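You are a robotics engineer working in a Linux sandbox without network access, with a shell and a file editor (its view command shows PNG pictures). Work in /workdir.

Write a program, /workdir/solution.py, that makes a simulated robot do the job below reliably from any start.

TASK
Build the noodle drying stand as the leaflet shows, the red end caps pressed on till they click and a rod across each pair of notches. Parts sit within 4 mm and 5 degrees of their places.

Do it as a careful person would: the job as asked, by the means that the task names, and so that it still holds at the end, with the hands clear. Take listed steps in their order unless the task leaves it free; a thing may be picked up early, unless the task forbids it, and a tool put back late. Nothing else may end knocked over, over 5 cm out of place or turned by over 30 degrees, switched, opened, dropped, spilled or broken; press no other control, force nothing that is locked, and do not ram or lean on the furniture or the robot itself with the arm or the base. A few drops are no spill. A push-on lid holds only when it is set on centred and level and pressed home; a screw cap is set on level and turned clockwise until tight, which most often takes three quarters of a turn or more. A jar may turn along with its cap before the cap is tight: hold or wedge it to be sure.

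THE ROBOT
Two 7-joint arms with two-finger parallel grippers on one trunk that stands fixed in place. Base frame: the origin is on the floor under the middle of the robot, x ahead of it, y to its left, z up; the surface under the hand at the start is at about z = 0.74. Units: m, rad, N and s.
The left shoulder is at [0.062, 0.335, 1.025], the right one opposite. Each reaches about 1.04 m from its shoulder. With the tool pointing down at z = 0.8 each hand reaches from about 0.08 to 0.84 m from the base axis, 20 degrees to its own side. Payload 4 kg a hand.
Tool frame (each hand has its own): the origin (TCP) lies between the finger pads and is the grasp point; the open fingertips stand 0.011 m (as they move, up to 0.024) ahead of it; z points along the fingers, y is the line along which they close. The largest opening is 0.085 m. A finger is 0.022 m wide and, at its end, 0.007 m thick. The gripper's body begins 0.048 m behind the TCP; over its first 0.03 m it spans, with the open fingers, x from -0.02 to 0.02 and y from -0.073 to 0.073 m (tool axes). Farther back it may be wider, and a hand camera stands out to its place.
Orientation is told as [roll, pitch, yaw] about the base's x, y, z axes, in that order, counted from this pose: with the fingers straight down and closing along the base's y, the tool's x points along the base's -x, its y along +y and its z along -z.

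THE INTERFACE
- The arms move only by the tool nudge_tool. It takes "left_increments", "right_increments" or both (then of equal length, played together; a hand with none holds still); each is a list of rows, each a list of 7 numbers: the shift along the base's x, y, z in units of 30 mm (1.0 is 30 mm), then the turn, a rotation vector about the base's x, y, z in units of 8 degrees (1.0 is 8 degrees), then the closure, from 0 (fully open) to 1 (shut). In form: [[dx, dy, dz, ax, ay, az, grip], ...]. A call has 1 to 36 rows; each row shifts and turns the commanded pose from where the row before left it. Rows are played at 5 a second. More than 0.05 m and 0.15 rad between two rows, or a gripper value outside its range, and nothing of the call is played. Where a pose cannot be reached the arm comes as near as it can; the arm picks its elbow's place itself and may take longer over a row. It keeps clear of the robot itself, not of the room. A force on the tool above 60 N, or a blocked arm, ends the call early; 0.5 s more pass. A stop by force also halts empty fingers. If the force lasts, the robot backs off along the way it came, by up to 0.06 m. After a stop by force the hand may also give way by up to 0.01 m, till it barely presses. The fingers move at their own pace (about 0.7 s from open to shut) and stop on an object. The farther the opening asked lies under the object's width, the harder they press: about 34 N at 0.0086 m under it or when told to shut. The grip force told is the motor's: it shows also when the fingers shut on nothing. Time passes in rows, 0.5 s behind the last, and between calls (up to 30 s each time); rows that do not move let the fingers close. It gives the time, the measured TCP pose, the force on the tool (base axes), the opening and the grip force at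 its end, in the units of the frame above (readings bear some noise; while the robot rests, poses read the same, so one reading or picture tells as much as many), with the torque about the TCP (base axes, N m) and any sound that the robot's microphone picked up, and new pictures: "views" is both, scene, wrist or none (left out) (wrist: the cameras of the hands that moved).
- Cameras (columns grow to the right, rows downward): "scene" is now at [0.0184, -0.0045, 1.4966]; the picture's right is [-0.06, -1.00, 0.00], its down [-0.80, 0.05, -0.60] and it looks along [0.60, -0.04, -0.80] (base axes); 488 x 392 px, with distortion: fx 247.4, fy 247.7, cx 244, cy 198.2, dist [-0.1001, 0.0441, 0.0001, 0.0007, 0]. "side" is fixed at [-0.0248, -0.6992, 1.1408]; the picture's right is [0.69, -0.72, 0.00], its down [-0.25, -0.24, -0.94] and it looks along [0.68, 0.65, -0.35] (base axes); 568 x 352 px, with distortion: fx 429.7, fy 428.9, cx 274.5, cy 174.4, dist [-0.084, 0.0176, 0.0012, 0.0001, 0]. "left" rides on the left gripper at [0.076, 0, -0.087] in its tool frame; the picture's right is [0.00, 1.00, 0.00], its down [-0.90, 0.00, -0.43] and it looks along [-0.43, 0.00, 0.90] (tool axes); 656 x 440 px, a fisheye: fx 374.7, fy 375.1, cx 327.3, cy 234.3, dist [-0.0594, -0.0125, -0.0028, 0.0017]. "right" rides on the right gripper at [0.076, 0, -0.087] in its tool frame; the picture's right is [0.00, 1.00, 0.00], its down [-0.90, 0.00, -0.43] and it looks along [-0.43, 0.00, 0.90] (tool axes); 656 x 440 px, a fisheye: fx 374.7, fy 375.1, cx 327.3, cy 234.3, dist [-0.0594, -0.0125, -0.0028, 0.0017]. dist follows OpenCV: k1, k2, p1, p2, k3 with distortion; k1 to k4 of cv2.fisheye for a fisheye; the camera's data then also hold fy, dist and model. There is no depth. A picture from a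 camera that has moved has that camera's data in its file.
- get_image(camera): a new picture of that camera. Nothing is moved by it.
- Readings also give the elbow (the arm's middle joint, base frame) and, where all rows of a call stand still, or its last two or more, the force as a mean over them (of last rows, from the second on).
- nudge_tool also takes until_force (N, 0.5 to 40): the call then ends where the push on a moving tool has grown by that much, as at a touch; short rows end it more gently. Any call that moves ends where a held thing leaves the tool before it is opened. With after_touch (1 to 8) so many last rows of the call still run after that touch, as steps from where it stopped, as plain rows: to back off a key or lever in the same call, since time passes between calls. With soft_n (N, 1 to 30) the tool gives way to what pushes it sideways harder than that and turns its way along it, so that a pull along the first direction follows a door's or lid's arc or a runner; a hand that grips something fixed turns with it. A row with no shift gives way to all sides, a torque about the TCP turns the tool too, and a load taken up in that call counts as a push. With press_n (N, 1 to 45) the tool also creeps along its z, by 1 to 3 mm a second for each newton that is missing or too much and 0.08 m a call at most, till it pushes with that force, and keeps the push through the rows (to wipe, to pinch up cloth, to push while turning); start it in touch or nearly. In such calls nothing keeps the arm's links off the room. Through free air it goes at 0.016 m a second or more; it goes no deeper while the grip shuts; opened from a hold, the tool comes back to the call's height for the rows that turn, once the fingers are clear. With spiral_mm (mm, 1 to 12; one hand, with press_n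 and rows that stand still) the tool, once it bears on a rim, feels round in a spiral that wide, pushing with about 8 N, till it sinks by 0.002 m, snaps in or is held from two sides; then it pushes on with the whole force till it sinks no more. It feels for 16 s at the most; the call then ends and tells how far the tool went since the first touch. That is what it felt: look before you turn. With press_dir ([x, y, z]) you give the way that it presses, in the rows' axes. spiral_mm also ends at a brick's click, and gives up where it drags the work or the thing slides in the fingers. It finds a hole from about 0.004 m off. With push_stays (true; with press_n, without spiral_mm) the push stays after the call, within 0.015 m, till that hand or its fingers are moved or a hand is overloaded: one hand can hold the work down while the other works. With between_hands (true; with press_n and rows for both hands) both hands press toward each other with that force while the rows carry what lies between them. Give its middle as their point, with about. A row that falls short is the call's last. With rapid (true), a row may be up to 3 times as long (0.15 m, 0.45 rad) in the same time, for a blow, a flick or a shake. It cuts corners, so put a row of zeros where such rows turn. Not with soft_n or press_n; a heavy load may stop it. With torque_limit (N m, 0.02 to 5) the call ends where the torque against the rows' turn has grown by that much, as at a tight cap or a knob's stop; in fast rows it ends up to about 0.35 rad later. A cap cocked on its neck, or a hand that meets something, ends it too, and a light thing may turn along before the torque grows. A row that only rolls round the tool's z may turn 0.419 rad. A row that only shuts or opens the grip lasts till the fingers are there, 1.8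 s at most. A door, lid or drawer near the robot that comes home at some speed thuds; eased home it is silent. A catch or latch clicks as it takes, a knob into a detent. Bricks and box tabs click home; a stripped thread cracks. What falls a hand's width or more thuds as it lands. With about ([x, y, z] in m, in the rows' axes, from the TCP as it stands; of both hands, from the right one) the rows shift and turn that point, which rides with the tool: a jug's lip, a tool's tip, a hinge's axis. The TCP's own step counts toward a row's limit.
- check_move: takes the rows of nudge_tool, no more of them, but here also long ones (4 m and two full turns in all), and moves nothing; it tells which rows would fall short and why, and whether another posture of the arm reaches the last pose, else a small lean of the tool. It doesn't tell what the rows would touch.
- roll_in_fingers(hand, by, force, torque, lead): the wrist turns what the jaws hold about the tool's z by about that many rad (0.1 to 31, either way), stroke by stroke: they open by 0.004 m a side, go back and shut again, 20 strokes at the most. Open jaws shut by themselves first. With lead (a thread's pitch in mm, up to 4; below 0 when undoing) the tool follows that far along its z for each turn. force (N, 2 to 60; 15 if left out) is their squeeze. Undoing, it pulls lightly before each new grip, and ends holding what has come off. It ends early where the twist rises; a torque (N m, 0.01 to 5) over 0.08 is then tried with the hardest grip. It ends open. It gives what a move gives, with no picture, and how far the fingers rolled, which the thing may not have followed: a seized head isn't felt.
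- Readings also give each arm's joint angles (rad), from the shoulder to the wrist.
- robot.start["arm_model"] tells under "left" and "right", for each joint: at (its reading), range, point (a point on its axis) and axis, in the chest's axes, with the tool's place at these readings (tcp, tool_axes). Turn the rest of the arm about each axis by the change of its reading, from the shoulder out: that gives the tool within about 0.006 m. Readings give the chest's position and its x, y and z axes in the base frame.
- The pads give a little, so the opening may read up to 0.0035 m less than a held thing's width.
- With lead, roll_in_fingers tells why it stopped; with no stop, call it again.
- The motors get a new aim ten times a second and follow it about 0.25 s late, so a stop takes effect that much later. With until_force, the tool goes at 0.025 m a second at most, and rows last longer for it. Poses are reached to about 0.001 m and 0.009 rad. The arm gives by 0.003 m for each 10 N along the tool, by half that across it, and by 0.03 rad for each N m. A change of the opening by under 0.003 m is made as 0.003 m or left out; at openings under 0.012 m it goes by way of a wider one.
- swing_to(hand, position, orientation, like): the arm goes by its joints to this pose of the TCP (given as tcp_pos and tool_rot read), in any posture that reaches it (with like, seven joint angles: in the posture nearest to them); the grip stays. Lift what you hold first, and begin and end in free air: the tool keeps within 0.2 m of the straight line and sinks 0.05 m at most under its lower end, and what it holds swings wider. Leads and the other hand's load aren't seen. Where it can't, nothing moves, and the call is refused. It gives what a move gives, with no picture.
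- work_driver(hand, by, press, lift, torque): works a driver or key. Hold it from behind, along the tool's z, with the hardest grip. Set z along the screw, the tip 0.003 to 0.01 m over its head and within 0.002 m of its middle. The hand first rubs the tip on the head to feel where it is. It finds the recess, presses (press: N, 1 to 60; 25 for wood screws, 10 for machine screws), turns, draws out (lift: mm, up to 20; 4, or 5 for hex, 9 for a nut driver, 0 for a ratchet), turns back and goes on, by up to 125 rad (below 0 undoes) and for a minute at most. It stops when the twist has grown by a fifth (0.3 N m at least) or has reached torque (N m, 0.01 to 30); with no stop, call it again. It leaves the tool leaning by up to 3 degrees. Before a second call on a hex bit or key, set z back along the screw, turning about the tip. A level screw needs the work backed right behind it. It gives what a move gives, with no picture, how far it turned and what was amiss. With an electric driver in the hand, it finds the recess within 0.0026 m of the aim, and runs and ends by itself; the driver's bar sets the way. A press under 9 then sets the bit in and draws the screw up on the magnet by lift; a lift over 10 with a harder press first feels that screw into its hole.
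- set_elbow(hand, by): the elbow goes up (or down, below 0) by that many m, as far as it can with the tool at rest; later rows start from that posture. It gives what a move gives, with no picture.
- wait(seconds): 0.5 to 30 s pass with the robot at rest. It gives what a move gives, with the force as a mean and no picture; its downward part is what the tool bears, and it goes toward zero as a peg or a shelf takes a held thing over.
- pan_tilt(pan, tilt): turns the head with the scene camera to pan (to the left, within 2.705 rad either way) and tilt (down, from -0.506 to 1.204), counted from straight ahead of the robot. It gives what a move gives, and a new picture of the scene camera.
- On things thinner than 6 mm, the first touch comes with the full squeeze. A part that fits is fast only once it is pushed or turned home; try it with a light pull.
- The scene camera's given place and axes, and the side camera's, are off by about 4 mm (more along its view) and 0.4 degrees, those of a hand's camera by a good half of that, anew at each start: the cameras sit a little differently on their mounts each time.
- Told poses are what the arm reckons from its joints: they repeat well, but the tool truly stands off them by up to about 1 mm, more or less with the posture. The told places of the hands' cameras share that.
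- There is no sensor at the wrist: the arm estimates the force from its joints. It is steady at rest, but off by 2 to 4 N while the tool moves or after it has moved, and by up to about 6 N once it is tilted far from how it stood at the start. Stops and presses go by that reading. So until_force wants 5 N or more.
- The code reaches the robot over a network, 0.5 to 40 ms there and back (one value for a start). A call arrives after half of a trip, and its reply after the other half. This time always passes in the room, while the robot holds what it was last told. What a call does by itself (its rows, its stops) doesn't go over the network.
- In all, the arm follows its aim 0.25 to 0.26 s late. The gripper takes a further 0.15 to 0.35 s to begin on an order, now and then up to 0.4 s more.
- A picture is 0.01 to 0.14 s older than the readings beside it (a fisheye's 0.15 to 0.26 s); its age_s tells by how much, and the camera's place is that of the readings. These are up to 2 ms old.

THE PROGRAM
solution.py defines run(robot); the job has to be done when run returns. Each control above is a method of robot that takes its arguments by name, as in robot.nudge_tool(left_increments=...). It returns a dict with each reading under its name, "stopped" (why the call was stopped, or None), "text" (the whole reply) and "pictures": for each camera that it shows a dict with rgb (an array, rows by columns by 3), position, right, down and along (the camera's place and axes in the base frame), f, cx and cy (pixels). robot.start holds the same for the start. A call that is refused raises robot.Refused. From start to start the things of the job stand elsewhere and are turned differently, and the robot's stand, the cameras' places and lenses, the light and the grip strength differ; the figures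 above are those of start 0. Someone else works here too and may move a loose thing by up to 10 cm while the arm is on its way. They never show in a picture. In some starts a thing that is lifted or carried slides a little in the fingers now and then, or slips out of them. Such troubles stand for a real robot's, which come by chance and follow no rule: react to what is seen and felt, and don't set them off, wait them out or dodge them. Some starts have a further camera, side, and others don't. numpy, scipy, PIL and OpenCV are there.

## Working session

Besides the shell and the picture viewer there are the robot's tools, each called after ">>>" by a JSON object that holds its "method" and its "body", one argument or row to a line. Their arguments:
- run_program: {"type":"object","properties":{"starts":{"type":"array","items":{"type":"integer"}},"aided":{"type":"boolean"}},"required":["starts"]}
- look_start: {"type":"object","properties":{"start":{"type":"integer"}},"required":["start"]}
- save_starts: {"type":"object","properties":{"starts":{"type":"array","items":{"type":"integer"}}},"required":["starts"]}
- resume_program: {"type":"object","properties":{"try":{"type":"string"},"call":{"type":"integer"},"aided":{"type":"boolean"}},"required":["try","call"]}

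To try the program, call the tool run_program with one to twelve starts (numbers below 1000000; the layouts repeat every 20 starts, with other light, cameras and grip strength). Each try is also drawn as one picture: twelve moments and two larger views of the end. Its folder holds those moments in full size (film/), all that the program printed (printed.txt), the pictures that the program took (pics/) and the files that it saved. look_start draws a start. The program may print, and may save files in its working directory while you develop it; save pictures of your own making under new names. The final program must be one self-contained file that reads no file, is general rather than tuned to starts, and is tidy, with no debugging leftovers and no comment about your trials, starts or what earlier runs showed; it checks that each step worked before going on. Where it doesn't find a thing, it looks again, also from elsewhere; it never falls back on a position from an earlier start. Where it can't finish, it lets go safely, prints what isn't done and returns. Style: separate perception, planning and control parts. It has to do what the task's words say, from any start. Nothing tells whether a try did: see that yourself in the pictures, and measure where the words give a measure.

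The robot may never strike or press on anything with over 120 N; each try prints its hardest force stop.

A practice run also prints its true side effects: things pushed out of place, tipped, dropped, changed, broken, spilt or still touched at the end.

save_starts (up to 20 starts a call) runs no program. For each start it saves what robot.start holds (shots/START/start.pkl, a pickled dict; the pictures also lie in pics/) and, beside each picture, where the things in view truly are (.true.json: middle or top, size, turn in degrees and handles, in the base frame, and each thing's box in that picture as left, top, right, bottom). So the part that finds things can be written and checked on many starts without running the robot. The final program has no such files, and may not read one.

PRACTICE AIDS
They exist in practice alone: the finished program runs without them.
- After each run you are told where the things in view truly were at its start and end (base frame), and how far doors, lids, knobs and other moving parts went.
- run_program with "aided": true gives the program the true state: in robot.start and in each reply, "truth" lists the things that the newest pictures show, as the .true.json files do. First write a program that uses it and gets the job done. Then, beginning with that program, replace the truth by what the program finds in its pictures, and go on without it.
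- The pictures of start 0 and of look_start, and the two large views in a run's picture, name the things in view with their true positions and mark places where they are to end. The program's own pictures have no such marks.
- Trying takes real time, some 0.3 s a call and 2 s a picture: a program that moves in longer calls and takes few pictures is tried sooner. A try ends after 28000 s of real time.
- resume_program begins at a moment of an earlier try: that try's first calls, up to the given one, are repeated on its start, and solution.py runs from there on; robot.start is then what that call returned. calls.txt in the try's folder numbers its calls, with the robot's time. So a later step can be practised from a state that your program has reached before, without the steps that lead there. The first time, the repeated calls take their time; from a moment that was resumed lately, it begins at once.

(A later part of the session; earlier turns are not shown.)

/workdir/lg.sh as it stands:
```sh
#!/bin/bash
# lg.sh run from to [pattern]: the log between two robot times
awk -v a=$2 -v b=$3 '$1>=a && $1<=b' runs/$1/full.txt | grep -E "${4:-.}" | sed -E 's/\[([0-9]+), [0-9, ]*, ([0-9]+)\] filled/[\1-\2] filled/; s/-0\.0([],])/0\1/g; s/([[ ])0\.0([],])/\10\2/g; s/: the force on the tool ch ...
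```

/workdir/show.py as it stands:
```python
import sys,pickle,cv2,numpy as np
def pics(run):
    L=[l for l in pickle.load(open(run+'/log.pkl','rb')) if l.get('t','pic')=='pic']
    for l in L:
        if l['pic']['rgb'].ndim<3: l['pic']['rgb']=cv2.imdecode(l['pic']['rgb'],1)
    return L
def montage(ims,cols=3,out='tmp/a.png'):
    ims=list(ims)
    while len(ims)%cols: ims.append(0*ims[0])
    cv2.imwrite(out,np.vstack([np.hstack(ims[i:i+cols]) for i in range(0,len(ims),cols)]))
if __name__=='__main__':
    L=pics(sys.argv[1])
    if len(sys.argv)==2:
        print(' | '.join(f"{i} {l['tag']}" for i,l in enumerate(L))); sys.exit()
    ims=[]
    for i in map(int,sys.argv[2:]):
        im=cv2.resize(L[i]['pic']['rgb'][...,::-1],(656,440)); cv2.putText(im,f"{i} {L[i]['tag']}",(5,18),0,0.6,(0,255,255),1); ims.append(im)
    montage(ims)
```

```bash
cd /workdir && ./lg.sh 024_start523 160 345 | grep -v "look .* survey"
```

```text
 163.6 c92     right 11 [0.3934, -0.3869, 0.885] F [0.2, 0.1, 2.3] w 0.0289  
 167.8 c94     right 12 [0.3936, -0.3866, 0.9176] F [0.2, -0.8, 0.5] w 0.016  
 171.1 c97   look 30 hover post3 right
 171.1 c97   load 0.88 0.89 n110 [-1.0, 0.3, -0.1] rot 0.0 terr [-0.5, -0.8, -0.9] tilt 0 0.0s
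 171.1 c97   refit_stand base 0.93 0.98 n223 [0.1, -0.1, 0.4] rot 0.2 terr [-0.1, -0.3, -0.1] tilt 0
 171.1 c97   lined up at [0.431, -0.24, 0.89] lean [0, 0] yaw -2.6
 175.1 c99     right 12 [0.4316, -0.2401, 0.8898] F [-1.8, -0.8, 4.4] w 0.016  
 175.1 c99   lower True off [0.5, -0.1, -0.1]
 177.5 c102   look 31 done right
 177.5 c102   refit_stand base 0.95 0.93 n306 [0.6, 0.5, 0.5] rot 0.2 terr [0.5, 0.3, 0.3] tilt 0
 177.5 c102   check_seat post 0.93 0.86 n92 [-0.2, -0.2, -0.1] rot 0.1 terr [0.1, -0.6, -0.6] tilt 0
 177.5 c102   choose 0.2s 1.5
 177.5 c102 PICK right rail [0.361, -0.097, 0.75] [0, 1.0, 0] at [0.361, -0.097, 0.767] lean [0, 0] yaw -1.6 out [0, 0, 0.05] q [0.3, 0.3, 0.1, 1.9, 0, 1.0, 0.4]
 182.8 c105   look 32 pick rail right
 182.8 c105   grasp rail 0.98 0.81 n100 [0, 1.2, 0.7] rot 0.5 terr [0.4, 1.2, 0.2] tilt 0
 186.3 c107     right 10 [0.3625, -0.0958, 0.7691] F [-0.7, -0.1, 2.5] w 0.0347  
 188.8 c109     right 3 [0.3624, -0.0955, 0.7771] F [1.3, -0.9, -0.7] w 0.0218  
 193.1 c112   look 33 hover rail0 right
 193.1 c112   load 0.71 0.47 n60 [13.3, 0.7, 0.9] rot -0.2 terr [-3.7, 72.7, -0.3] tilt 0 0.7s
 193.1 c112   refit_stand base 0.98 0.98 n155 [-0.1, 0.3, -0.2] rot 0.1 terr [0.4, 0.5, 0.1] tilt 0
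 194.7 c114   look 34 hover rail0 right
 194.7 c114   load 0.81 0.59 n60 [0.5, 0.3, 0] rot -0.1 terr [-3.5, 73.5, -0.4] tilt 1 0.0s
 194.7 c114   refit_stand base 0.99 0.96 n107 [0.5, -0.5, -0.3] rot 0.1 terr [0.9, 0.1, -0.3] tilt 0
 194.7 c114   lined up at [0.543, -0.125, 0.925] lean [0, 0] yaw -1.5
 199.3 c116     right 15 [0.5425, -0.1247, 0.9233] F [0.7, -1.4, 3.5] w 0.0218  
 199.3 c116   lower True off [-0.3, 0.5, -1.2]
 202.1 c119   look 35 done right
 202.1 c119   refit_stand base 0.70 0.55 n215 [-0.3, 0.6, 0] rot 0.1 terr [0.6, 0.7, -0.2] tilt 0
 202.1 c119   check_seat rail 0.33 0.08 n85 [-1.3, 0.6, -0.3] rot 0.3 terr [-38.5, 93.9, 148.3] tilt 178
 202.1 c119 PRINT Looking again: a rail is not seen to sit right.
 242.3 c141   refit_stand base 0.94 0.90 n3147 [-0.3, -0.7, 0.2] rot 0.2 
 242.3 c141   check_seat post 0.89 0.87 n438 [-0.1, 0.4, 0.6] rot 0.3 
 242.3 c141   check_seat post 0.97 0.80 n562 [0.1, -0.4, 0.4] rot 0.0 
 242.3 c141   check_seat post 0.84 0.79 n419 [0.2, 0.7, 0] rot 0.1 
 242.3 c141   check_seat post 0.90 0.89 n593 [0, 0, 0] rot 0.2 
 242.3 c141 SURVEY 10.0s True [36-45] filled 4 lacking [0, 0, 0, 0] [('rail', [0.295, -0.125, 0.75], -0.0), ('rail', [0.581, -0.204, 0.756], -0.0)]
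 242.3 c141   choose 0.1s 1.5
 242.3 c141 PICK left rail [0.295, -0.125, 0.75] [-0.056, 0.998, 0] at [0.295, -0.125, 0.767] lean [0, 0] yaw 1.6 out [0, 0, 0.05] q [0.1, 0.3, -0.2, 1.6, -0.1, 1.1, 1.3]
 258.0 c144   look 46 pick rail left
 258.0 c144   grasp rail 0.98 0.79 n100 [-0.4, -0.8, -0.2] rot 0.3 terr [-0.5, -1.3, -0.7] tilt 0
 261.5 c146     left 10 [0.2944, -0.1254, 0.7679] F [-0.8, 3.0, 2.0] w 0.0355  
 264.7 c148     left 3 [0.2941, -0.1253, 0.7765] F [-1.6, 1.9, -1.9] w 0.0218  
 269.2 c151   look 47 hover rail0 left
 269.2 c151   load 0.83 0.65 n55 [-0.2, 0, 0] rot 0.1 terr [0.7, -1.6, -1.0] tilt 0 0.0s
 269.2 c151   refit_stand base 0.97 0.97 n138 [0, -0.1, 0] rot 0.1 terr [0.2, -0.2, 0] tilt 0
 269.2 c151   lined up at [0.542, -0.112, 0.924] lean [0, 0] yaw 1.6
 273.8 c153     left 15 [0.5417, -0.1116, 0.9231] F [-1.1, 2.4, 4.6] w 0.0218  
 273.8 c153   lower True off [-0.2, 0.1, -0.6]
 276.2 c156   look 48 done left
 276.2 c156   refit_stand base 0.89 0.86 n279 [0.5, 0.1, -0.1] rot 0.1 terr [0.7, -0.1, -0.1] tilt 0
 276.2 c156   check_seat rail 0.91 0.73 n87 [0.1, -0.2, -0.5] rot 0.3 terr [0.3, -1.9, -0.5] tilt 0
 276.2 c156 DRAGGED False
 276.2 c156 DRAGGED False
 276.2 c156   choose 0.8s 28.5
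 276.2 c156 PICK right rail [0.581, -0.204, 0.756] [-0.03, 0.999, -0.042] at [0.584, -0.325, 0.773] lean [0.8, 0.02] yaw -1.5 out [-0.001, 0, 0.05] q [-0.2, 0.4, 0.4, 1.2, -0.1, 1.6, 2.1]
 291.8 c160   look 49 pick rail right
 291.8 c160   grasp rail 0.99 0.97 n132 [0.5, -0.1, -0.3] rot 0.1 terr [1.0, -0.4, -0.5] tilt 178
 295.3 c162     right 10 [0.5842, -0.3255, 0.7795] F [-2.8, 0.4, 5.0] w 0.0355 stopped in row 10 (right hand)
 295.3 c162 PRINT Looking again: the fingers met something on their way to a rail.
 340.4 c187   refit_stand base 0.90 0.84 n3483 [-0.4, -0.1, -0.3] rot 0.2 
 340.4 c187   check_seat post 0.84 0.92 n298 [0.1, 0.1, 0.6] rot 0.1 
 340.4 c187   check_seat post 0.96 0.86 n566 [0.1, -0.3, -0.2] rot 0.0 
 340.4 c187   check_seat post 0.68 0.83 n275 [-0.3, 0.7, 0.1] rot 0.3 
 340.4 c187   check_seat post 0.94 0.89 n593 [0, -0.1, 0.2] rot 0.2 
 340.4 c187   check_seat rail 0.84 0.73 n589 [0.1, 0.3, -0.3] rot 0.6 
 340.4 c187 SURVEY 4.5s True [50-59] filled 5 lacking [0, 0, 0, 0] [('rail', [0.581, -0.204, 0.75], 0.0)]
 340.4 c187 DRAGGED False
 340.4 c187 DRAGGED False
 340.4 c187 DRAGGED False
 340.4 c187 PRINT Looking again: no rail was found that can be grasped.
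```

```bash
cd /workdir && cat src/4_control.py
```

```text
# =============================================================================
# Control: one arm with its fingers and its camera
# =============================================================================

SHIFT_UNIT, TURN_UNIT, MOST_ROWS = 0.03, np.radians(8), 36
FEELING_STRIDE = (0.003, 0.02)
TOUCH_FORCE, SEEKING_FORCE, LIFT_FORCE = 7.0, 10.0, 25.0
PARKED_JOINTS = [-0.8, 0.55, -0.6, 1.3, 0.3, 1.4, 1.9]


class Mishap(Exception):
    """A step did not go as planned, so that things have to be looked at anew."""


class Arm:
    """Moves one hand, and keeps track of what it holds (load: a body in the tool's frame)."""

    def __init__(self, robot, hand):
        self.robot, self.hand, self.side = robot, hand, SIDE[hand]
        self.chain = Chain(robot.start, hand)
        self.reading = robot.start
        self.opening, self.load, self.clicked = FULL_OPENING, None, False
        self.away = False           # from its home
        self.way_back = []          # shifts that lead the hand out from among the things
        self.mount, self.table_colour = np.zeros(6), None
        self.home = Pose((0.50, 0.53 * self.side, 1.10), tool_axes(np.zeros(3), self.side * np.pi / 2))

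    @property
    def tool(self):
        axes = Rotation.from_euler("xyz", self.reading[self.hand + "_tool_rot"]).as_matrix() @ FINGERS_DOWN
        return Pose(self.reading[self.hand + "_tcp_pos"], axes)

    @property
    def posture(self):
        return Posture(self.chain, self.tool, self.reading[self.hand + "_joint angles"])

    @property
    def width(self):
        return self.reading[self.hand + "_grip_width"]

    @property
    def twisted(self):
        """Whether the shoulder has wound itself up or flipped over."""
        joints = self.posture.joints
        return joints[1] < 0 or np.abs(joints[[0, 2, 4]]).max() > 2.2

    def bodies(self):
        """The hand and its load, as the other hand has to mind them."""
        bodies = [Body("hand", Pose()), self.load] if self.away else []
        return [body.at(self.tool @ body.pose) for body in bodies if body]

    def note(self, reading):
        self.reading = reading
        self.clicked |= any(line.startswith("heard") and ("snap" in line or "click" in line)
                            for line in reading["text"].splitlines())
        if self.load and self.width < THICKNESS[self.load.kind] - 0.006:
            kind, self.load = self.load.kind, None
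            raise Mishap(f"a {kind} slipped out of the fingers")

    def play(self, poses, **how):
        """Lead the tool through the poses. Tells whether it was stopped on the way."""
        closure = float(np.clip(1 - self.opening / FULL_OPENING, 0, 1))
        steps = [pose_error(a, b) / np.repeat((SHIFT_UNIT, TURN_UNIT), 3) for a, b in zip([self.tool] + poses, poses)]
        rows = [[*map(float, step), closure] for step in steps]
        for i in range(0, len(rows), MOST_ROWS):
            self.note(self.robot.nudge_tool(**{self.hand + "_increments": rows[i:i + MOST_ROWS]}, **how))
            if self.reading["stopped"]:
                return True
        return False

    def move(self, poses):
        """Follow the poses through free air and come to rest at the last."""
        for _ in range(3):
            if self.play(poses + poses[-1:]):
                raise Mishap("the arm was stopped: " + self.reading["stopped"])
            if (pose_gaps(self.tool, poses[-1]) < (0.002, 0.02)).all():
                return
            poses = sweep(self.tool, poses[-1])
        if (pose_gaps(self.tool, poses[-1]) > (0.005, 0.05)).any():
            raise Mishap("the arm fell short of a pose")

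    def go(self, goal):
        self.move(sweep(self.tool, goal))

    def shift(self, vector):
        self.go(self.tool.shifted(vector))

    def feel(self, goal, force=TOUCH_FORCE):
        """Go slowly to the goal, but stop at a touch. Tells how far from it the tool ends."""
        self.play(sweep(self.tool, goal, stride=FEELING_STRIDE), until_force=force)
        return np.linalg.norm(goal.p - self.tool.p)

    def press(self, force, shift=np.zeros(3)):
        """Push down with a force, and meanwhile slide by the shift."""
        way = sweep(self.tool, self.tool.shifted(shift), stride=FEELING_STRIDE)
        self.play([self.tool] * 7 + way, press_n=force, press_dir=[0, 0, -1])

    def seek_hole(self):
        """Push down lightly and feel round in a small spiral till the load sinks."""
        self.play([self.tool] * 3, press_n=SEEKING_FORCE, press_dir=[0, 0, -1], spiral_mm=4)

    def grip(self, opening):
        if opening != self.opening:
            self.opening = opening
            self.play([self.tool] * 2)

    def back_out(self):
        while self.way_back:
            self.shift(self.way_back.pop(0))

    def let_go(self, way_out):
        opening, self.load, self.way_back = OPENING[self.load.kind], None, [way_out]
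        self.grip(opening)
        self.back_out()

    def rest(self, seconds):
        self.note(self.robot.wait(seconds=seconds))

    def unwind(self):
        """Bring the joints into their usual posture at the home pose."""
        angles = Rotation.from_matrix(self.home.R @ FINGERS_DOWN).as_euler("xyz")
        try:
            self.note(self.robot.swing_to(hand=self.hand, position=self.home.p.tolist(),
                                          orientation=angles.tolist(), like=PARKED_JOINTS))
        except self.robot.Refused:
            print(f"The {self.hand} arm keeps its posture.")

    def look(self):
        picture = self.robot.get_image(camera=self.hand)["pictures"][self.hand]
        return self.develop(View(picture, self.tool, self.width))

    def develop(self, view):
        """Give a view what is known of its camera."""
        if self.table_colour is not None:
            view.materials = materials(view.rgb, self.table_colour)
        return view.remount(self.mount)
```

```bash
cd /workdir && python t8.py 024_start523 31 32 33 34 35 2>&1 | cut -c1-250 | head -40; cat t8.py; python show.py runs/024_start523 32 33 34 35
```

```text
31 done
    post [0.55, -0.233, 0.836] 0
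    post [0.534, 0.011, 0.836] 0
    post [0.415, 0.003, 0.836] 0
    post [0.43, -0.24, 0.837] 0
32 pick rail
    post [0.55, -0.233, 0.836] 0
    post [0.534, 0.011, 0.836] 0
    post [0.415, 0.003, 0.836] 0
    post [0.43, -0.24, 0.836] 0
33 hover rail0
    post [0.55, -0.233, 0.836] 0
    post [0.534, 0.011, 0.836] 0
    post [0.415, 0.003, 0.836] 0
    post [0.43, -0.24, 0.836] 0
    notched rail [0.546, -0.171, 0.949] 0
34 hover rail0
    post [0.55, -0.233, 0.836] 0
    post [0.534, 0.011, 0.836] 0
    post [0.415, 0.003, 0.836] 0
    post [0.43, -0.24, 0.836] 0
    notched rail [0.546, -0.184, 0.951] 1
35 done
    post [0.55, -0.233, 0.836] 0
    post [0.534, 0.011, 0.836] 0
    post [0.415, 0.003, 0.836] 0
    post [0.43, -0.24, 0.836] 0
import pickle,sys,numpy as np
L=pickle.load(open('runs/%s/log.pkl'%sys.argv[1],'rb'))
for i in map(int,sys.argv[2:]):
    e=L[i]; print(i,e['tag'])
    for t in e['truth'] or []:
        if t['centre'][2]>0.8: print('   ',t['name'],np.round(t['centre'],4).tolist(),t.get('tilt'))
```

View /workdir/tmp/a.png

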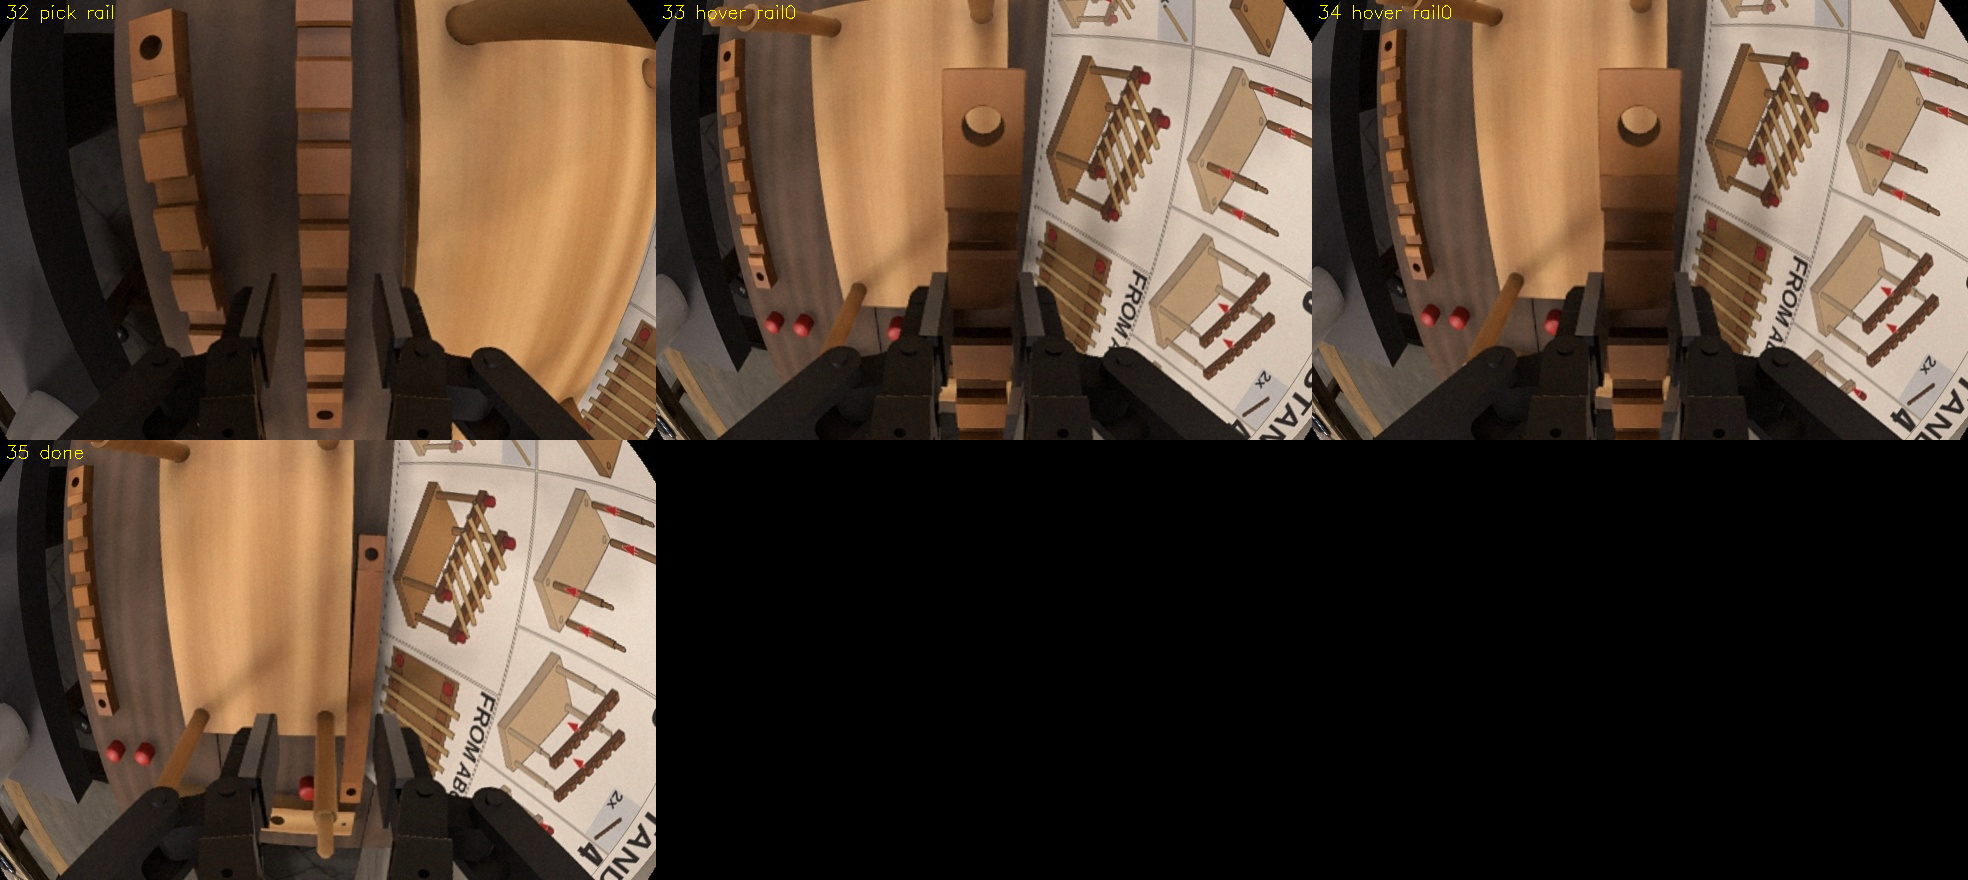

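```bash
cd /workdir && grep -n "^def \|^class \|^    def " src/2_perception.py; wc -l src/*.py
```

```text
30:class View:
33:    def __init__(self, picture, tool=None, opening=0.0):
44:    def remount(self, error):
51:    def project(self, points):
67:    def in_frame(self, pixels, border=3):
71:    def sample(self, pixels, image=None):
77:    def hidden(self, points, solids, margin):
90:    def redness(self):
96:    def gradient(self):
100:    def clear_of(self, solids, margin):
111:    def unblocked(self):
117:    def segments(self):
127:    def between_fingers(self, points):
130:    def shows(self, pixels):
137:def line_edge(a, b, step=0.006, end=False):
144:def ring_edge(pose, radius, count=20, end=True):
150:def loop_edge(corners, step, end=False):
154:def flank_edges(radius, z0, z1, eye, step=0.006):
163:def cap_surface():
171:def cap_outline(eye, count=40):
189:def fixed_edges(kind):
213:def edges_from(eye, piece):
226:def visible_edges(view, body, others):
238:def edge_normals(view, points, directions):
242:def edge_profiles(view, image, points, directions, offsets):
253:class Matches:
256:    def __init__(self, view, body, others, reach):
276:    def hits(self):
283:    def slopes(self, frame):
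291:def robust_step(slopes, offsets, so_far, leeway, reach):
301:class Fit:
304:    def __init__(self, body, views, others):
315:    def good(self):
319:def fit_body(body, views, others=(), leeway=UNDISTURBED, axes=np.eye(3), reaches=(6, 4, 2, 2)):
321:    def moved(x):
333:def most_convincing(fits):
338:def scan(body, views, others):
340:    def pairs(reach):
363:class Plan:
366:    def __init__(self, centre, radius, step):
370:    def points(self, z, angle=0.0):
376:    def turned(self, image, angle):
381:    def place(self, row, column, z, angle=0.0):
385:    def mean(self, image, length, width):
388:    def peaks(self, score, spacing, least, most):
395:def ramp(value, low, high):
399:def colour_map(view, points):
405:def table_colour(views, base):
416:def materials(rgb, table):
435:def share(views, points, material, blockers=()):
446:def shading_slopes(views, points):
456:def find_base(view):
472:def find_leaflet(views, base):
489:def guess_standing_posts(views, plan, table):
507:def guess_level_rails(views, plan, level):
524:def distinct(poses, spacing):
534:def cap_poses(place):
539:def guess_caps(views, plan, table, blockers):
548:class Flanks:
554:    def __init__(self, kind, views, known):
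574:    def crossings(self, seed):
580:    def spans(self, chosen, middles, axes):
587:def trace_stick(kind, flanks, seed, table):
616:def trace_sticks(kind, views, table, known):
629:def guesses(kind, views, plan, table, known):
652:def spine(body):
656:def is_upright(part):
660:def overlap(part, other):
664:def has_its_colour(body, views, blockers):
668:def settle(part, views, others, table):
688:def hollowness(cap, views, others):
700:def could_be_there(part, table, known):
711:def examine(trials, views, table, known):
733:def find_parts(kind, wanted, views, plan, table, known, last_seen, suspicion):
741:    def take(fit):
762:def find_clutter(views, plan, table, known):
777:def calibrate(views, base):
812:def fit_load(load, view):
814:    def fit(poses, leeway):
826:def misfit(part, wanted):
833:class Bench:
836:    def __init__(self, base):
843:    def bodies(self, but=None):
846:    def is_in_the_way(self, part):
850:    def floor_under(self, part):
854:    def lacking(self, kind):
859:    def suspicion(self, part):
866:    def refit_stand(self, views, others=(), search=False):
880:    def check_seat(self, seat, views):
892:    def survey(self, views):
908:    def note_layout(self):
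   288 src/1_geometry.py
   914 src/2_perception.py
   461 src/3_planning.py
   138 src/4_control.py
   461 src/5_job.py
    83 src/dev.py
    71 src/probe_ctl.py
    25 src/x_drop.py
     1 src/x_short.py
  2442 total
```

```bash
cd /workdir && sed -n 1,30p src/2_perception.py; sed -n 130,362p src/2_perception.py
```

```text
# =============================================================================
# Perception: cameras, fitting the shapes' edges to pictures, finding things
# =============================================================================

EDGE_CONTRAST = 0.030       # least change of colour per pixel, over the brightness, at an edge
DARK_FRINGE = 0.0003        # the width of a cap's border that is too dark to show red
WIDE_REACHES = (12, 8, 6, 4, 2)     # pixels within which edges are sought, round by round, from a rough pose
GOOD_FIT, SURE_FIT = 0.6, 0.75      # shares of a body's visible edges that the pictures show

# How far a fitted pose may stray from the expected one: shifts, then turns.
LYING_FLAT = np.array([0.01, 0.01, 0.0004, 0.003, 0.003, 0.1])          # about the room's axes
LYING_ANYHOW = np.array([0.01, 0.01, 0.01, 0.1, 0.1, 0.1])
UNDISTURBED = np.array([0.004, 0.004, 0.0006, 0.006, 0.006, 0.03])
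SEATED = np.array([0.003, 0.003, 0.0015, 0.01, 0.01, 0.02])
AS_GRASPED = np.array([0.002, 0.0015, 0.0002, 0.004, 0.008, 0.004])     # about the tool's axes
SLID = np.array([0.004, 0.0015, 0.004, 0.004, 0.05, 0.004])
HELD_OUT = np.array([0.003, 0.003, 0.001, 0.015, 0.015, 0.02])
MOUNT_ERROR = np.array([0.002, 0.002, 0.003, 0.004, 0.004, 0.004])
ARM_ERROR = np.array([0.0004, 0.0004, 0.0004, 0.001, 0.001, 0.001])
TABLE_ERROR, TABLE_AS_TOLD = 0.01, 0.0003       # the latter once the table is seen to be about as high as told
SEAT_TOLERANCE = {"post": (0.004, 0.06), "rail": (0.004, 0.04), "cap": (0.005, 0.1), "rod": (0.003, 0.06)}

CAP_LEVELS = (0, 0.03, 0.015, 0.175)    # heights over the table on which caps are looked for
CLUTTER_HEIGHT = 0.06
MATERIAL = {"post": "tan", "rail": "brown", "cap": "red", "rod": "pale"}
BARREL = {"post": POST_LENGTH - PIN_LENGTH, "rail": RAIL_LENGTH, "rod": ROD_LENGTH}     # lengths of even thickness


class View:
    def shows(self, pixels):
        free = self.sample(pixels.reshape(-1, pixels.shape[-2], 2), self.unblocked) > 0.99
        return self.in_frame(pixels) & free.reshape(pixels.shape[:-1])


# ---- the edges of the shapes: rows of (point, direction, whether it marks an end) ----

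def line_edge(a, b, step=0.006, end=False):
    a, b = np.array(a, float), np.array(b, float)
    count = max(int(np.linalg.norm(b - a) / step), 1)
    points = a + np.outer((np.arange(count) + 0.5) / count, b - a)
    return np.c_[points, np.tile(unit(b - a), (count, 1)), np.full(count, end)]


def ring_edge(pose, radius, count=20, end=True):
    angles = np.linspace(0, 2 * np.pi, count, endpoint=False)
    spokes = np.c_[np.cos(angles), np.sin(angles), 0 * angles]
    return np.c_[pose.map(radius * spokes), np.cross(UP, spokes) @ pose.R.T, np.full(count, end)]


def loop_edge(corners, step, end=False):
    return np.vstack([line_edge(a, b, step, end) for a, b in zip(corners, np.roll(corners, -1, 0))])


def flank_edges(radius, z0, z1, eye, step=0.006):
    """The two lines along which a cylinder turns away from the eye."""
    middle = np.arctan2(eye[1], eye[0])
    spread = np.arccos(min(radius / np.hypot(eye[0], eye[1]), 1))
    flanks = [radius * heading(middle + s * spread) for s in (1, -1)]
    return np.vstack([line_edge(f + z0 * UP, f + z1 * UP, step) for f in flanks])


@functools.lru_cache(None)
def cap_surface():
    """Points on a cap's rim and on its rounded end."""
    radius, bends = CAP_RADIUS - DARK_FRINGE, np.linspace(0, np.pi / 2, 6)
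    rings = zip(np.r_[-CAP_LENGTH / 2, CAP_LENGTH / 2 - CAP_ROUNDING * (1 - np.sin(bends))],
                np.r_[radius, radius - CAP_ROUNDING * (1 - np.cos(bends))])
    return np.vstack([ring_edge(Pose(z * UP), r, 48)[:, :3] for z, r in rings])


def cap_outline(eye, count=40):
    """Evenly spaced points on a cap's outline as seen from the eye. Every other one counts as an end."""
    sight = Pose(eye, axes_along(-eye))
    seen = sight.unmap(cap_surface())
    flat = seen[:, :2] / seen[:, 2:]
    hull = cv2.convexHull(flat.astype(np.float32), returnPoints=False)[:, 0]
    hull = np.r_[hull, hull[0]]
    way = np.r_[0, np.cumsum(np.linalg.norm(np.diff(flat[hull], axis=0), axis=1))]
    marks = np.linspace(0, way[-1], count, endpoint=False)
    outline = np.column_stack([np.interp(marks, way, values) for values in np.c_[cap_surface(), flat][hull].T])
    directions = unit(np.roll(outline[:, 3:], -1, 0) - np.roll(outline[:, 3:], 1, 0)) @ sight.R.T[:2]
    return np.c_[outline[:, :3], directions, np.arange(count) % 2]


SQUARE = np.array([(1, 1), (1, -1), (-1, -1), (-1, 1)])


@functools.lru_cache(None)
def fixed_edges(kind):
    if kind == "base":
        top = np.c_[SQUARE, np.ones(4)] * BASE_SIZE / 2
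        holes = [ring_edge(Pose((x * HOLE_X, y * HOLE_Y, top[0, 2])), HOLE_RADIUS) for x, y in SQUARE]
        return np.vstack([loop_edge(top, 0.008), *holes])
    if kind == "leaflet":
        sheet = np.c_[np.zeros(4), SQUARE * (LEAFLET_WIDTH / 2, LEAFLET_HEIGHT / 2) + (0, LEAFLET_HEIGHT / 2)]
        return loop_edge(sheet @ turn(LEAFLET_LEAN * Y).T, 0.01)
    if kind == "rail":
        h, w, l = RAIL_HEIGHT / 2, RAIL_WIDTH / 2, RAIL_LENGTH / 2
        edges = [line_edge((-h, s * w, -l), (-h, s * w, l)) for s in (1, -1)]
        edges += [line_edge((h, s * w, a), (h, s * w, b)) for s in (1, -1) for a, b in rail_teeth()]
        edges += [line_edge((h, -w, z), (h, w, z), end=True) for z in rail_teeth().ravel()[1:-1]]
        for s in (1, -1):
            edges.append(loop_edge(np.c_[SQUARE * (h, w), np.full(4, s * l)], 0.004, True))
            edges += [ring_edge(Pose((x, 0, s * HOLE_Y), axes_along(X)), 0.0055, 12) for x in (h, -h)]
        return np.vstack(edges)
    rings = {
        "post": [(-POST_LENGTH / 2, POST_RADIUS), (SHOULDER, POST_RADIUS), (POST_LENGTH / 2, PIN_TIP_RADIUS)],
        "rod": [(z, ROD_RADIUS) for z in both(ROD_LENGTH)],
    }
    return np.vstack([ring_edge(Pose(z * UP), radius) for z, radius in rings[kind]])


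def edges_from(eye, piece):
    """A piece's fixed edges and its flanks as seen from the eye, in the room's frame."""
    eye = piece.pose.unmap(eye)
    edges = [cap_outline(eye) if piece.kind == "cap" else fixed_edges(piece.kind)]
    if piece.kind in ("post", "rod"):
        for solid in SOLIDS[piece.kind]:
            z0, z1 = solid.pose.p[2] - solid.half[2], solid.pose.p[2] + solid.half[2]
            edges.append(flank_edges(solid.half[0], z0 + 0.002, z1 - 0.003, eye, min(0.006, (z1 - z0) / 10)))
    edges = np.vstack(edges)
    edges = np.c_[piece.pose.map(edges[:, :3]), edges[:, 3:6] @ piece.pose.R.T, edges[:, 6]]
    return edges[edges[:, 2] > RACK_TOP] if piece.kind == "post" and is_upright(piece) else edges


def visible_edges(view, body, others):
    """The body's edge points that the view can see, with their directions and end marks."""
    edges = np.vstack([edges_from(view.pose.p, piece) for piece in body.pieces()])
    edges = edges[np.abs((unit(edges[:, :3] - view.pose.p) * edges[:, 3:6]).sum(1)) < 0.9 + (edges[:, 6] == 0)]
    pixels = view.project(edges[:, :3])
    edges = edges[view.shows(pixels) | view.in_frame(pixels) & view.between_fingers(edges[:, :3])]
    if body.kind != "cap":
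        edges = edges[~view.hidden(edges[:, :3], body.solids(), -0.0004)]
    edges = edges[~view.hidden(edges[:, :3], others, 0.0008)]
    return edges[:, :3], edges[:, 3:6], edges[:, 6] > 0


def edge_normals(view, points, directions):
    return unit(view.project(points + 0.001 * directions) - view.project(points))[:, ::-1] * (1, -1)


def edge_profiles(view, image, points, directions, offsets):
    """Each edge point's normal in the picture, and the image's change and level along that normal."""
    pixels, normals = view.project(points), edge_normals(view, points, directions)
    along = normals[:, ::-1] * (1, -1)
    steps = np.r_[offsets[0] - 1, offsets[0] - 0.5, offsets, offsets[-1] + 0.5, offsets[-1] + 1]
    places = pixels[:, None] + steps[:, None] * normals[:, None]
    colours = sum(view.sample(places + a * along[:, None], image) for a in (-1.5, 0, 1.5)) / 3
    change = np.linalg.norm(colours[:, 4:] - colours[:, :-4], axis=2) / 2
    return normals, change, np.linalg.norm(colours[:, 2:-2], axis=2) + 40


class Matches:
    """For each visible edge point of a body, the picture's edge within reach (pixels) of it."""

    def __init__(self, view, body, others, reach):
        self.view, self.slack = view, 0.0008 if body.kind == "cap" else 0.0005
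        self.points, directions, self.ends = visible_edges(view, body, others)
        self.found = np.zeros(len(self.points), bool)
        self.offsets = np.zeros(len(self.points))
        self.normals = np.zeros((len(self.points), 2))
        if not len(self.points):
            return
        steps = np.arange(-reach - 0.5, reach + 0.6, 0.5)
        image = view.redness if body.kind == "cap" else view.rgb
        self.normals, change, level = edge_profiles(view, image, self.points, directions, steps)
        before, here, after = change[:, :-2], change[:, 1:-1], change[:, 2:]
        contrast = here / level[:, 1:-1]
        peaks = (here >= before) & (here > after) & (contrast > EDGE_CONTRAST)
        merit = peaks * np.sqrt(contrast) * np.exp(-(steps[1:-1] / reach) ** 2)
        best = np.arange(len(merit)), merit.argmax(1)
        curve = np.minimum(before[best] + after[best] - 2 * here[best], -1e-6)
        self.found = peaks[best]
        self.offsets = (steps[1:-1][best[1]] + 0.25 * (before[best] - after[best]) / curve) * self.found

    def hits(self):
        """Which points have their edge close by, once the whole picture is shifted to suit them."""
        normals = self.normals * self.found[:, None]
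        shift = robust_step(normals, self.offsets, np.zeros(2), np.full(2, 0.7), 3.0)
        slack = self.slack * self.view.focal[0] / np.linalg.norm(self.points - self.view.pose.p, axis=1)
        return self.found & (np.abs(self.offsets - normals @ shift) < np.maximum(slack, 1.2))

    def slopes(self, frame):
        """How the offsets shrink as the body shifts along, and turns about, the frame's axes."""
        pixels = self.view.project(self.points)
        push = np.column_stack([((self.view.project(self.points + 1e-4 * a) - pixels) * self.normals).sum(1)
                                for a in np.eye(3)]) * self.found[:, None] / 1e-4
        return np.c_[push @ frame.R, np.cross(self.points - frame.p, push) @ frame.R]


def robust_step(slopes, offsets, so_far, leeway, reach):
    """The step that best removes the offsets, heedless of stray ones, with so_far + step in the leeway."""
    step = np.zeros(len(leeway))
    for softness in (reach, reach / 2, reach / 3, reach / 3):
        weighted = slopes.T / (1 + ((offsets - slopes @ step) / softness) ** 2) ** 2
        step = np.linalg.solve(weighted @ slopes + np.diag(leeway ** -2.0),
                               weighted @ offsets - so_far / leeway ** 2)
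    return step


class Fit:
    """A body at its fitted pose, and how well the pictures bear that out."""

    def __init__(self, body, views, others):
        self.body, self.pose = body, body.pose
        matches = [Matches(view, body, others, 3.0) for view in views]
        hits = np.concatenate([m.hits() for m in matches])
        ends = np.concatenate([m.ends for m in matches])
        self.count = len(hits)
        self.sides = hits[~ends].sum() / ((~ends).sum() + 1)
        self.ends = (hits[ends].sum() + 1.5) / (ends.sum() + 3)
        self.support = 0.6 * self.sides + 0.4 * self.ends

    @property
    def good(self):
        return self.support > GOOD_FIT and self.sides > 0.52 and self.ends > 0.4


def fit_body(body, views, others=(), leeway=UNDISTURBED, axes=np.eye(3), reaches=(6, 4, 2, 2)):
    """Shift and turn a body, within the leeway about the given axes, till its edges match."""
    def moved(x):
        return Pose(body.pose.p + axes @ x[:3], turn(axes @ x[3:]) @ body.pose.R)

    x = np.zeros(6)
    for reach in reaches:
        start = moved(x)
        matches = [Matches(view, body.at(start), others, reach) for view in views]
        slopes = np.vstack([m.slopes(Pose(start.p, axes)) for m in matches])
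        x = x + robust_step(slopes, np.concatenate([m.offsets for m in matches]), x, leeway, reach)
    return Fit(body.at(moved(x)), views, others)


def most_convincing(fits):
    """The fit that explains the most edges and claims the fewest that are not there. The first is favoured."""
    return max(fits, key=lambda fit: (fit.support - 0.5 + 0.03 * (fit is fits[0])) * fit.count, default=None)


def scan(body, views, others):
    """A long body, moved to where its edges are strongest: each end across and up, then all of it along."""
    def pairs(reach):
        return np.array(list(itertools.product(np.linspace(-reach, reach, 13), repeat=2)))

    across = unit(np.cross(body.pose.axis, UP))
    slides = np.repeat(np.linspace(-0.04, 0.04, 41)[:, None], 2, axis=1)
    length = LENGTH[body.kind]
    for way, shifts in ((across, pairs(0.012)), (body.pose.axis, slides), (UP, pairs(0.015)), (across, pairs(0.006))):
        score = -50 * np.abs(shifts).sum(1)
        for view in views:
            points, directions, _ = visible_edges(view, body, others)
            if len(points):
                along = body.pose.unmap(points)[:, 2] / length
                places = points + (shifts @ [0.5 - along, 0.5 + along])[..., None] * way
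                slopes = view.sample(view.project(places), view.gradient) * edge_normals(view, points, directions)
                score += ramp(np.abs(slopes.sum(-1)), 0.01, 0.06).sum(1)
        tail, head = shifts[score.argmax()]
        body = body.at(Pose(body.pose.p + (tail + head) / 2 * way,
                            axes_along(length * body.pose.axis + (head - tail) * way, body.pose.R[:, 0])))
    return body


# ---- coarse finding, on maps of level planes ----
```

```bash
cd /workdir && sed -n 645,915p src/2_perception.py
```

```text
        count = len(known)
        for pose in trace_sticks(kind, views, table, known):
            standing = kind == "post" and abs(pose.axis[2]) > 0.99
            yield [Pose((*pose.p[:2], table + POST_LENGTH / 2))] if standing else [pose @ way for way in ways]
    yield from ([known[0].pose @ seat] for seat in SEATS[kind])


def spine(body):
    return body.pose.map(np.outer(np.linspace(-0.4, 0.4, 9) * LENGTH[body.kind], UP))


def is_upright(part):
    return abs(part.pose.axis[2]) > 0.85


def overlap(part, other):
    return np.percentile(other.distance(spine(part)), 30) < THICKNESS[part.kind] / 2 - 0.003


def has_its_colour(body, views, blockers):
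    return share(views, spine(body)[None], MATERIAL[body.kind], blockers).mean() > 0.35


def settle(part, views, others, table):
    """A found part, put straight where it very nearly stands or lies flat, and a cap the right way round."""
    kind, pose = part.kind, part.pose
    leeway = {"cap": 0.7, "post": 0.04}.get(kind, 0.03)
    upright = np.hypot(*pose.axis[:2]) < leeway
    if not upright and abs(pose.axis[2]) > 1.03 * leeway:
        return part
    axis = unit(pose.axis * ((0, 0, 1) if upright else (1, 1, 0)))
    ways = [axes_along(axis) @ turn(quarter * np.pi / 2 * UP) for quarter in range(4)]
    axes = max(ways, key=lambda R: R[:, 0] @ pose.R[:, 0])
    if kind == "rail" and axes[:, 0] @ pose.R[:, 0] < 0.97:
        return part
    half = np.ptp(part_points(kind) @ axes[2]) / 2
    heights = table + half + np.array([0, BASE_SIZE[2]])
    z = next((z for z in heights if abs(z - pose.p[2]) < (0.01 if kind == "cap" else 0.004)), pose.p[2])
    ways = [Pose((*pose.p[:2], z), axes).spun(flip * X) for flip in (0, np.pi)[:1 + (kind == "cap")]]
    parts = [fit_body(part.at(way), views, others, LYING_FLAT * (1, 1, 0.1, 0.01, 0.01, 2)).body for way in ways]
    return max(parts, key=lambda cap: hollowness(cap, views, others)) if kind == "cap" else parts[0]


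def hollowness(cap, views, others):
    """How much the end that should be open looks it: below zero if plain, zero if not in sight."""
    face = cap.pose @ Pose(-CAP_LENGTH / 2 * UP)
    rings = np.array([ring_edge(face, radius, 12)[:, :3] for radius in (0.0025, 0.0075)])
    ratios = []
    for view in views:
        colours, shown = colour_map(view, rings)
        if unit(face.p - view.pose.p) @ face.axis > 0.25 and shown.all() and not view.hidden(rings[0], others, 0).any():
            ratios.append(np.divide(*colours[..., 0].mean(1)))
    return 0.8 - np.median(ratios) if ratios else 0.0


def could_be_there(part, table, known):
    """Whether a part is not in the table, in a known body or behind the leaflet."""
    for body in known:
        inside = body.pose.unmap(part.pose.p)
        behind = inside[0] > inside[2] * np.tan(LEAFLET_LEAN) - 0.005 and abs(inside[1]) < LEAFLET_WIDTH / 2
        if overlap(part, body) or body.kind == "leaflet" and behind:
            return False
    lowest = part.pose.map(part_points(part.kind))[:, 2].min()
    return lowest > table - 0.012 and part.pose.p[2] > table + THICKNESS[part.kind] / 2 - 0.005


def examine(trials, views, table, known):
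    """The best fit that starts from one of some trial bodies at one place, or None if there is no good one."""
    kind, solids = trials[0].kind, solids_of(known)
    slack = 0.01 + 0.2 * LENGTH[kind] * abs(trials[0].pose.axis[2])
    if not could_be_there(trials[0], table - slack, known) or not has_its_colour(trials[0], views, solids):
        return None
    views = [view for view in views if view.shows(view.project(spine(trials[0])[None])).mean() > 0.3]
    if len(views) < 2:
        return None
    fits = [fit_body(trial, views, solids, LYING_ANYHOW) for trial in trials]
    if kind == "cap":
        poses = cap_poses(most_convincing(fits).pose.p)
        fits = [fit_body(Body(kind, pose), views, solids, LYING_ANYHOW) for pose in poses]
    elif kind == "post" and is_upright(trials[0]):
        if not fits[0].good:
            fits += [fit_body(trial, views, solids, LYING_FLAT, reaches=WIDE_REACHES) for trial in trials]
    elif kind == "rail" or max(fit.sides for fit in fits) > 0.45 and not is_upright(trials[0]):
        fits += [fit_body(scan(trial, views, solids), views, solids, LYING_ANYHOW) for trial in trials]
    fit = most_convincing([fit for fit in fits if could_be_there(fit.body, table, known)])
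    return fit if fit and fit.good and has_its_colour(fit.body, views, solids) else None


def find_parts(kind, wanted, views, plan, table, known, last_seen, suspicion):
    """Up to so many parts of a kind, other than the known bodies, and whether all of them are sure.

    They are sought first where parts were last seen. Doubtful ones count only if no sure ones do.
    suspicion(part) tells what speaks against a part.
    """
    bodies, doubtful = list(known), []

    def take(fit):
        if len(bodies) < len(known) + wanted and could_be_there(fit.body, table, bodies):
            bodies.append(settle(fit.body, views, solids_of(bodies), table))

    places = [[part.pose] for part in last_seen if part.kind == kind]
    for poses in itertools.chain(places, guesses(kind, views, plan, table, bodies)) if wanted else ():
        fit = examine([Body(kind, pose) for pose in poses], views, table, bodies)
        if fit:
            merit = fit.support - 0.1 * suspicion(fit.body)
            if merit > SURE_FIT - 0.1 * is_upright(fit.body):
                take(fit)
            else:
                doubtful.append((merit, fit))
        if len(bodies) == len(known) + wanted:
            break
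    sure = len(bodies) == len(known) + wanted
    for _, fit in sorted(doubtful, key=lambda pair: -pair[0]):
        take(fit)
    return bodies[len(known):], sure


def find_clutter(views, plan, table, known):
    """Points in the low things on the table: those at which the views see a thing that is no known body."""
    grids = [plan.points(table + z) for z in np.arange(0.004, CLUTTER_HEIGHT, 0.007)]
    seen, shown = np.zeros((2, len(grids), plan.size, plan.size))
    for view in views:
        clear = view.clear_of(solids_of(known), 3) * view.unblocked
        image = np.dstack([clear * view.materials["thing"], 0.85 * clear + 0.15 * view.unblocked])
        for i, pixels in enumerate(map(view.project, grids)):
            values = view.sample(pixels, image) * view.in_frame(pixels)[..., None]
            seen[i], shown[i] = seen[i] + values[..., 0], shown[i] + values[..., 1]
    filled = (seen > 0.85 * np.maximum(shown, 2.2)).astype(np.uint8)
    return np.vstack([grid[cv2.morphologyEx(layer, cv2.MORPH_OPEN, np.ones((2, 2), np.uint8)) > 0]
                      for grid, layer in zip(grids, filled)])


def calibrate(views, base):
    """The mounting error of the views' camera and the base's pose, from views of the base.

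    Besides these, each view gets a small error of its own, for the arm's posture.
    """
    loose = LYING_FLAT + [0.01, 0.01, 0.005, 0, 0, 0]
    leeway = np.r_[MOUNT_ERROR, 0.02, 0.02, TABLE_ERROR, 1e-5, 1e-5, 0.1, np.tile(ARM_ERROR, len(views))]
    x = np.zeros(len(leeway))
    for view in views:
        view.remount(x[:6])
    fits = [fit_body(Body("base", base), [view], (), loose, reaches=WIDE_REACHES) for view in views]
    used = [(view, fit.pose) for view, fit in zip(views, fits) if fit.sides > 0.8 and fit.count > 60]
    if len(used) < 5:
        return None
    views, poses = zip(*used)
    base = Pose((*base.p[:2], NOMINAL_TABLE + BASE_SIZE[2] / 2), base.R)
    for attempt in range(4):
        if attempt == 2 and abs(x[8]) < 0.005:
            leeway[8] = TABLE_AS_TOLD
        common = Pose(base.p + x[6:9], turn(x[9:12]) @ base.R)
        slopes, offsets = [], []
        for i, (view, pose) in enumerate(zip(views, poses)):
            m, mine = Matches(view, Body("base", pose), (), 2.0), slice(12 + 6 * i, 18 + 6 * i)
            rows = np.zeros((len(m.points), len(x)))
            rows[:, :6], rows[:, 6:12] = -m.slopes(view.pose), m.slopes(Pose(common.p))
            rows[:, mine] = m.slopes(Pose(view.tool.p))
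            lead = np.r_[pose.p - common.p, turn_vector(pose.R @ common.R.T)]
            slopes.append(rows)
            offsets.append(m.offsets + rows[:, 6:12] @ lead - rows[:, mine] @ x[mine])
        x = x + robust_step(np.vstack(slopes), np.concatenate(offsets), x, leeway, 20.0)
        common = Pose(base.p + x[6:9], turn(x[9:12]) @ base.R)
        poses = [fit_body(Body("base", common), [view.remount(x[:6])], reaches=(4, 2)).pose for view in views]
    return x[:6], common


def fit_load(load, view):
    """The held part's fit in the room's frame. It may have slid or swung between the pads."""
    def fit(poses, leeway):
        bodies = [load.at(view.tool @ pose) for pose in poses]
        return most_convincing([fit_body(body, [view], (), leeway, view.tool.R, (8, 6, 4, 2)) for body in bodies])

    best, slid = fit([load.pose], AS_GRASPED), fit([load.pose], SLID)
    if not best.good:
        steps, grip = (0, 0.007, -0.007, 0.014, -0.014), 0.012 * UP
        slid = fit([Pose(grip + (x, 0, z), turn(swing * Y)) @ load.pose.shifted(-grip)
                    for x, z, swing in itertools.product(steps, steps, (0, 0.12, -0.12, 0.25, -0.25))], SLID)
    return slid if slid.support > best.support + 0.08 else best


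def misfit(part, wanted):
    """How far and by what angle a part is off the wanted one."""
    along = part.pose.axis @ wanted.pose.axis
    angle = np.arccos(np.clip(abs(along) if part.kind in ("rail", "rod") else along, -1, 1))
    return np.array([np.linalg.norm(part.pose.p - wanted.pose.p), angle])


class Bench:
    """What is known of the table and of the things on it."""

    def __init__(self, base):
        self.table = base.p[2] - BASE_SIZE[2] / 2
        self.stand, self.leaflet, self.loose = Body("base", base), None, []
        self.clutter = np.zeros((0, 3))
        self.fixtures, self.area = cKDTree(self.clutter), None
        self.phantoms = []          # parts that a close look did not find where they were thought to be

    def bodies(self, but=None):
        return [body for body in [self.stand, self.leaflet, *self.loose] if body and body is not but]

    def is_in_the_way(self, part):
        """Whether a loose part lies on the base or right beside it."""
        return (np.abs(self.stand.pose.unmap(spine(part))[:, :2]) < BASE_SIZE[:2] / 2 + 0.01).all(1).any()

    def floor_under(self, part):
        on_base = (np.abs(self.stand.pose.unmap(part.pose.p)[:2]) < BASE_SIZE[:2] / 2).all()
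        return self.table + BASE_SIZE[2] * on_base

    def lacking(self, kind):
        """How many parts of a kind are neither in the stand nor found."""
        return (len(SEATS[kind]) - sum(seat[0] == kind for seat in self.stand.filled)
                - sum(part.kind == kind for part in self.loose))

    def suspicion(self, part):
        """How many signs there are that a part has been taken for something else."""
        refuted = sum(overlap(part, other) for other in self.phantoms if other.kind == part.kind)
        on_fixture = np.mean(self.fixtures.query(spine(part))[0] < 0.005) > 0.7
        printed = bool(self.leaflet) and self.leaflet.distance(spine(part)).max() < 0.03
        return refuted + int(on_fixture) + int(printed and part.pose.p[2] > self.table + 0.04)

    def refit_stand(self, views, others=(), search=False):
        """Bring the stand's pose up to date, and tell whether it was seen."""
        others = [*others, *solids_of(self.bodies(self.stand))]
        fit = fit_body(self.stand, views, others)
        for view in views if search else ():
            if fit.sides < 0.6:
                rough = find_base(view)
                rough = max((rough, rough.spun(np.pi * UP)), key=lambda pose: pose.R[:, 0] @ self.stand.pose.R[:, 0])
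                fit = fit_body(self.stand.at(Pose([*rough.p[:2], self.stand.pose.p[2]], rough.R)), views, (),
                               LYING_FLAT, reaches=WIDE_REACHES)
        if fit.sides >= 0.6:
            self.stand = fit.body
        return fit.sides >= 0.6

    def check_seat(self, seat, views):
        """Mark a seat as filled or empty where the pictures show it clearly, and tell whether it is filled."""
        wanted, rest = self.stand.seated(seat), self.stand.without(seat)
        fit = fit_body(wanted, views, rest.solids(), SEATED)
        trust = 1.4 if seat in self.stand.filled and len(views) > 1 else 1
        in_place = (misfit(fit.body, wanted) / trust < SEAT_TOLERANCE[seat[0]]).all()
        if fit.good and in_place:
            self.stand = self.stand.including(seat)
        elif fit.good or fit.count > 20 and (fit.sides < 0.4 or seat[0] == "rod" and fit.ends < 0.3):
            self.stand = rest
        return seat in self.stand.filled

    def survey(self, views):
        """Find everything anew, and tell whether all parts were found for sure."""
        last_seen, self.loose, all_sure = self.loose, [], True
        if not self.refit_stand(views, search=True):
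            return False
        for seat in ORDER:
            self.check_seat(seat, views)
        self.leaflet = find_leaflet(views, self.stand.pose) or self.leaflet
        plan = Plan(self.stand.pose.p + 0.05 * Y, 0.55, 0.002)
        for kind in ("rail", "rod", "post", "cap"):
            parts, sure = find_parts(kind, self.lacking(kind), views, plan, self.table, self.bodies(),
                                     last_seen, self.suspicion)
            self.loose, all_sure = self.loose + parts, all_sure and sure
        self.clutter = find_clutter(views, Plan(plan.centre, 0.6, 0.004), self.table, self.bodies())
        return all_sure

    def note_layout(self):
        """Remember what is no part of the kit, and where there is table for sure: amid the kit as it was laid out."""
        self.fixtures = cKDTree(self.clutter)
        points = [part.pose.map(part_points(part.kind))[::7, :2] for part in [self.stand, *self.loose]]
        if self.leaflet:
            points.append(self.leaflet.pose.map(np.outer(both(LEAFLET_WIDTH), Y))[:, :2])
        self.area = Delaunay(np.vstack(points))
```

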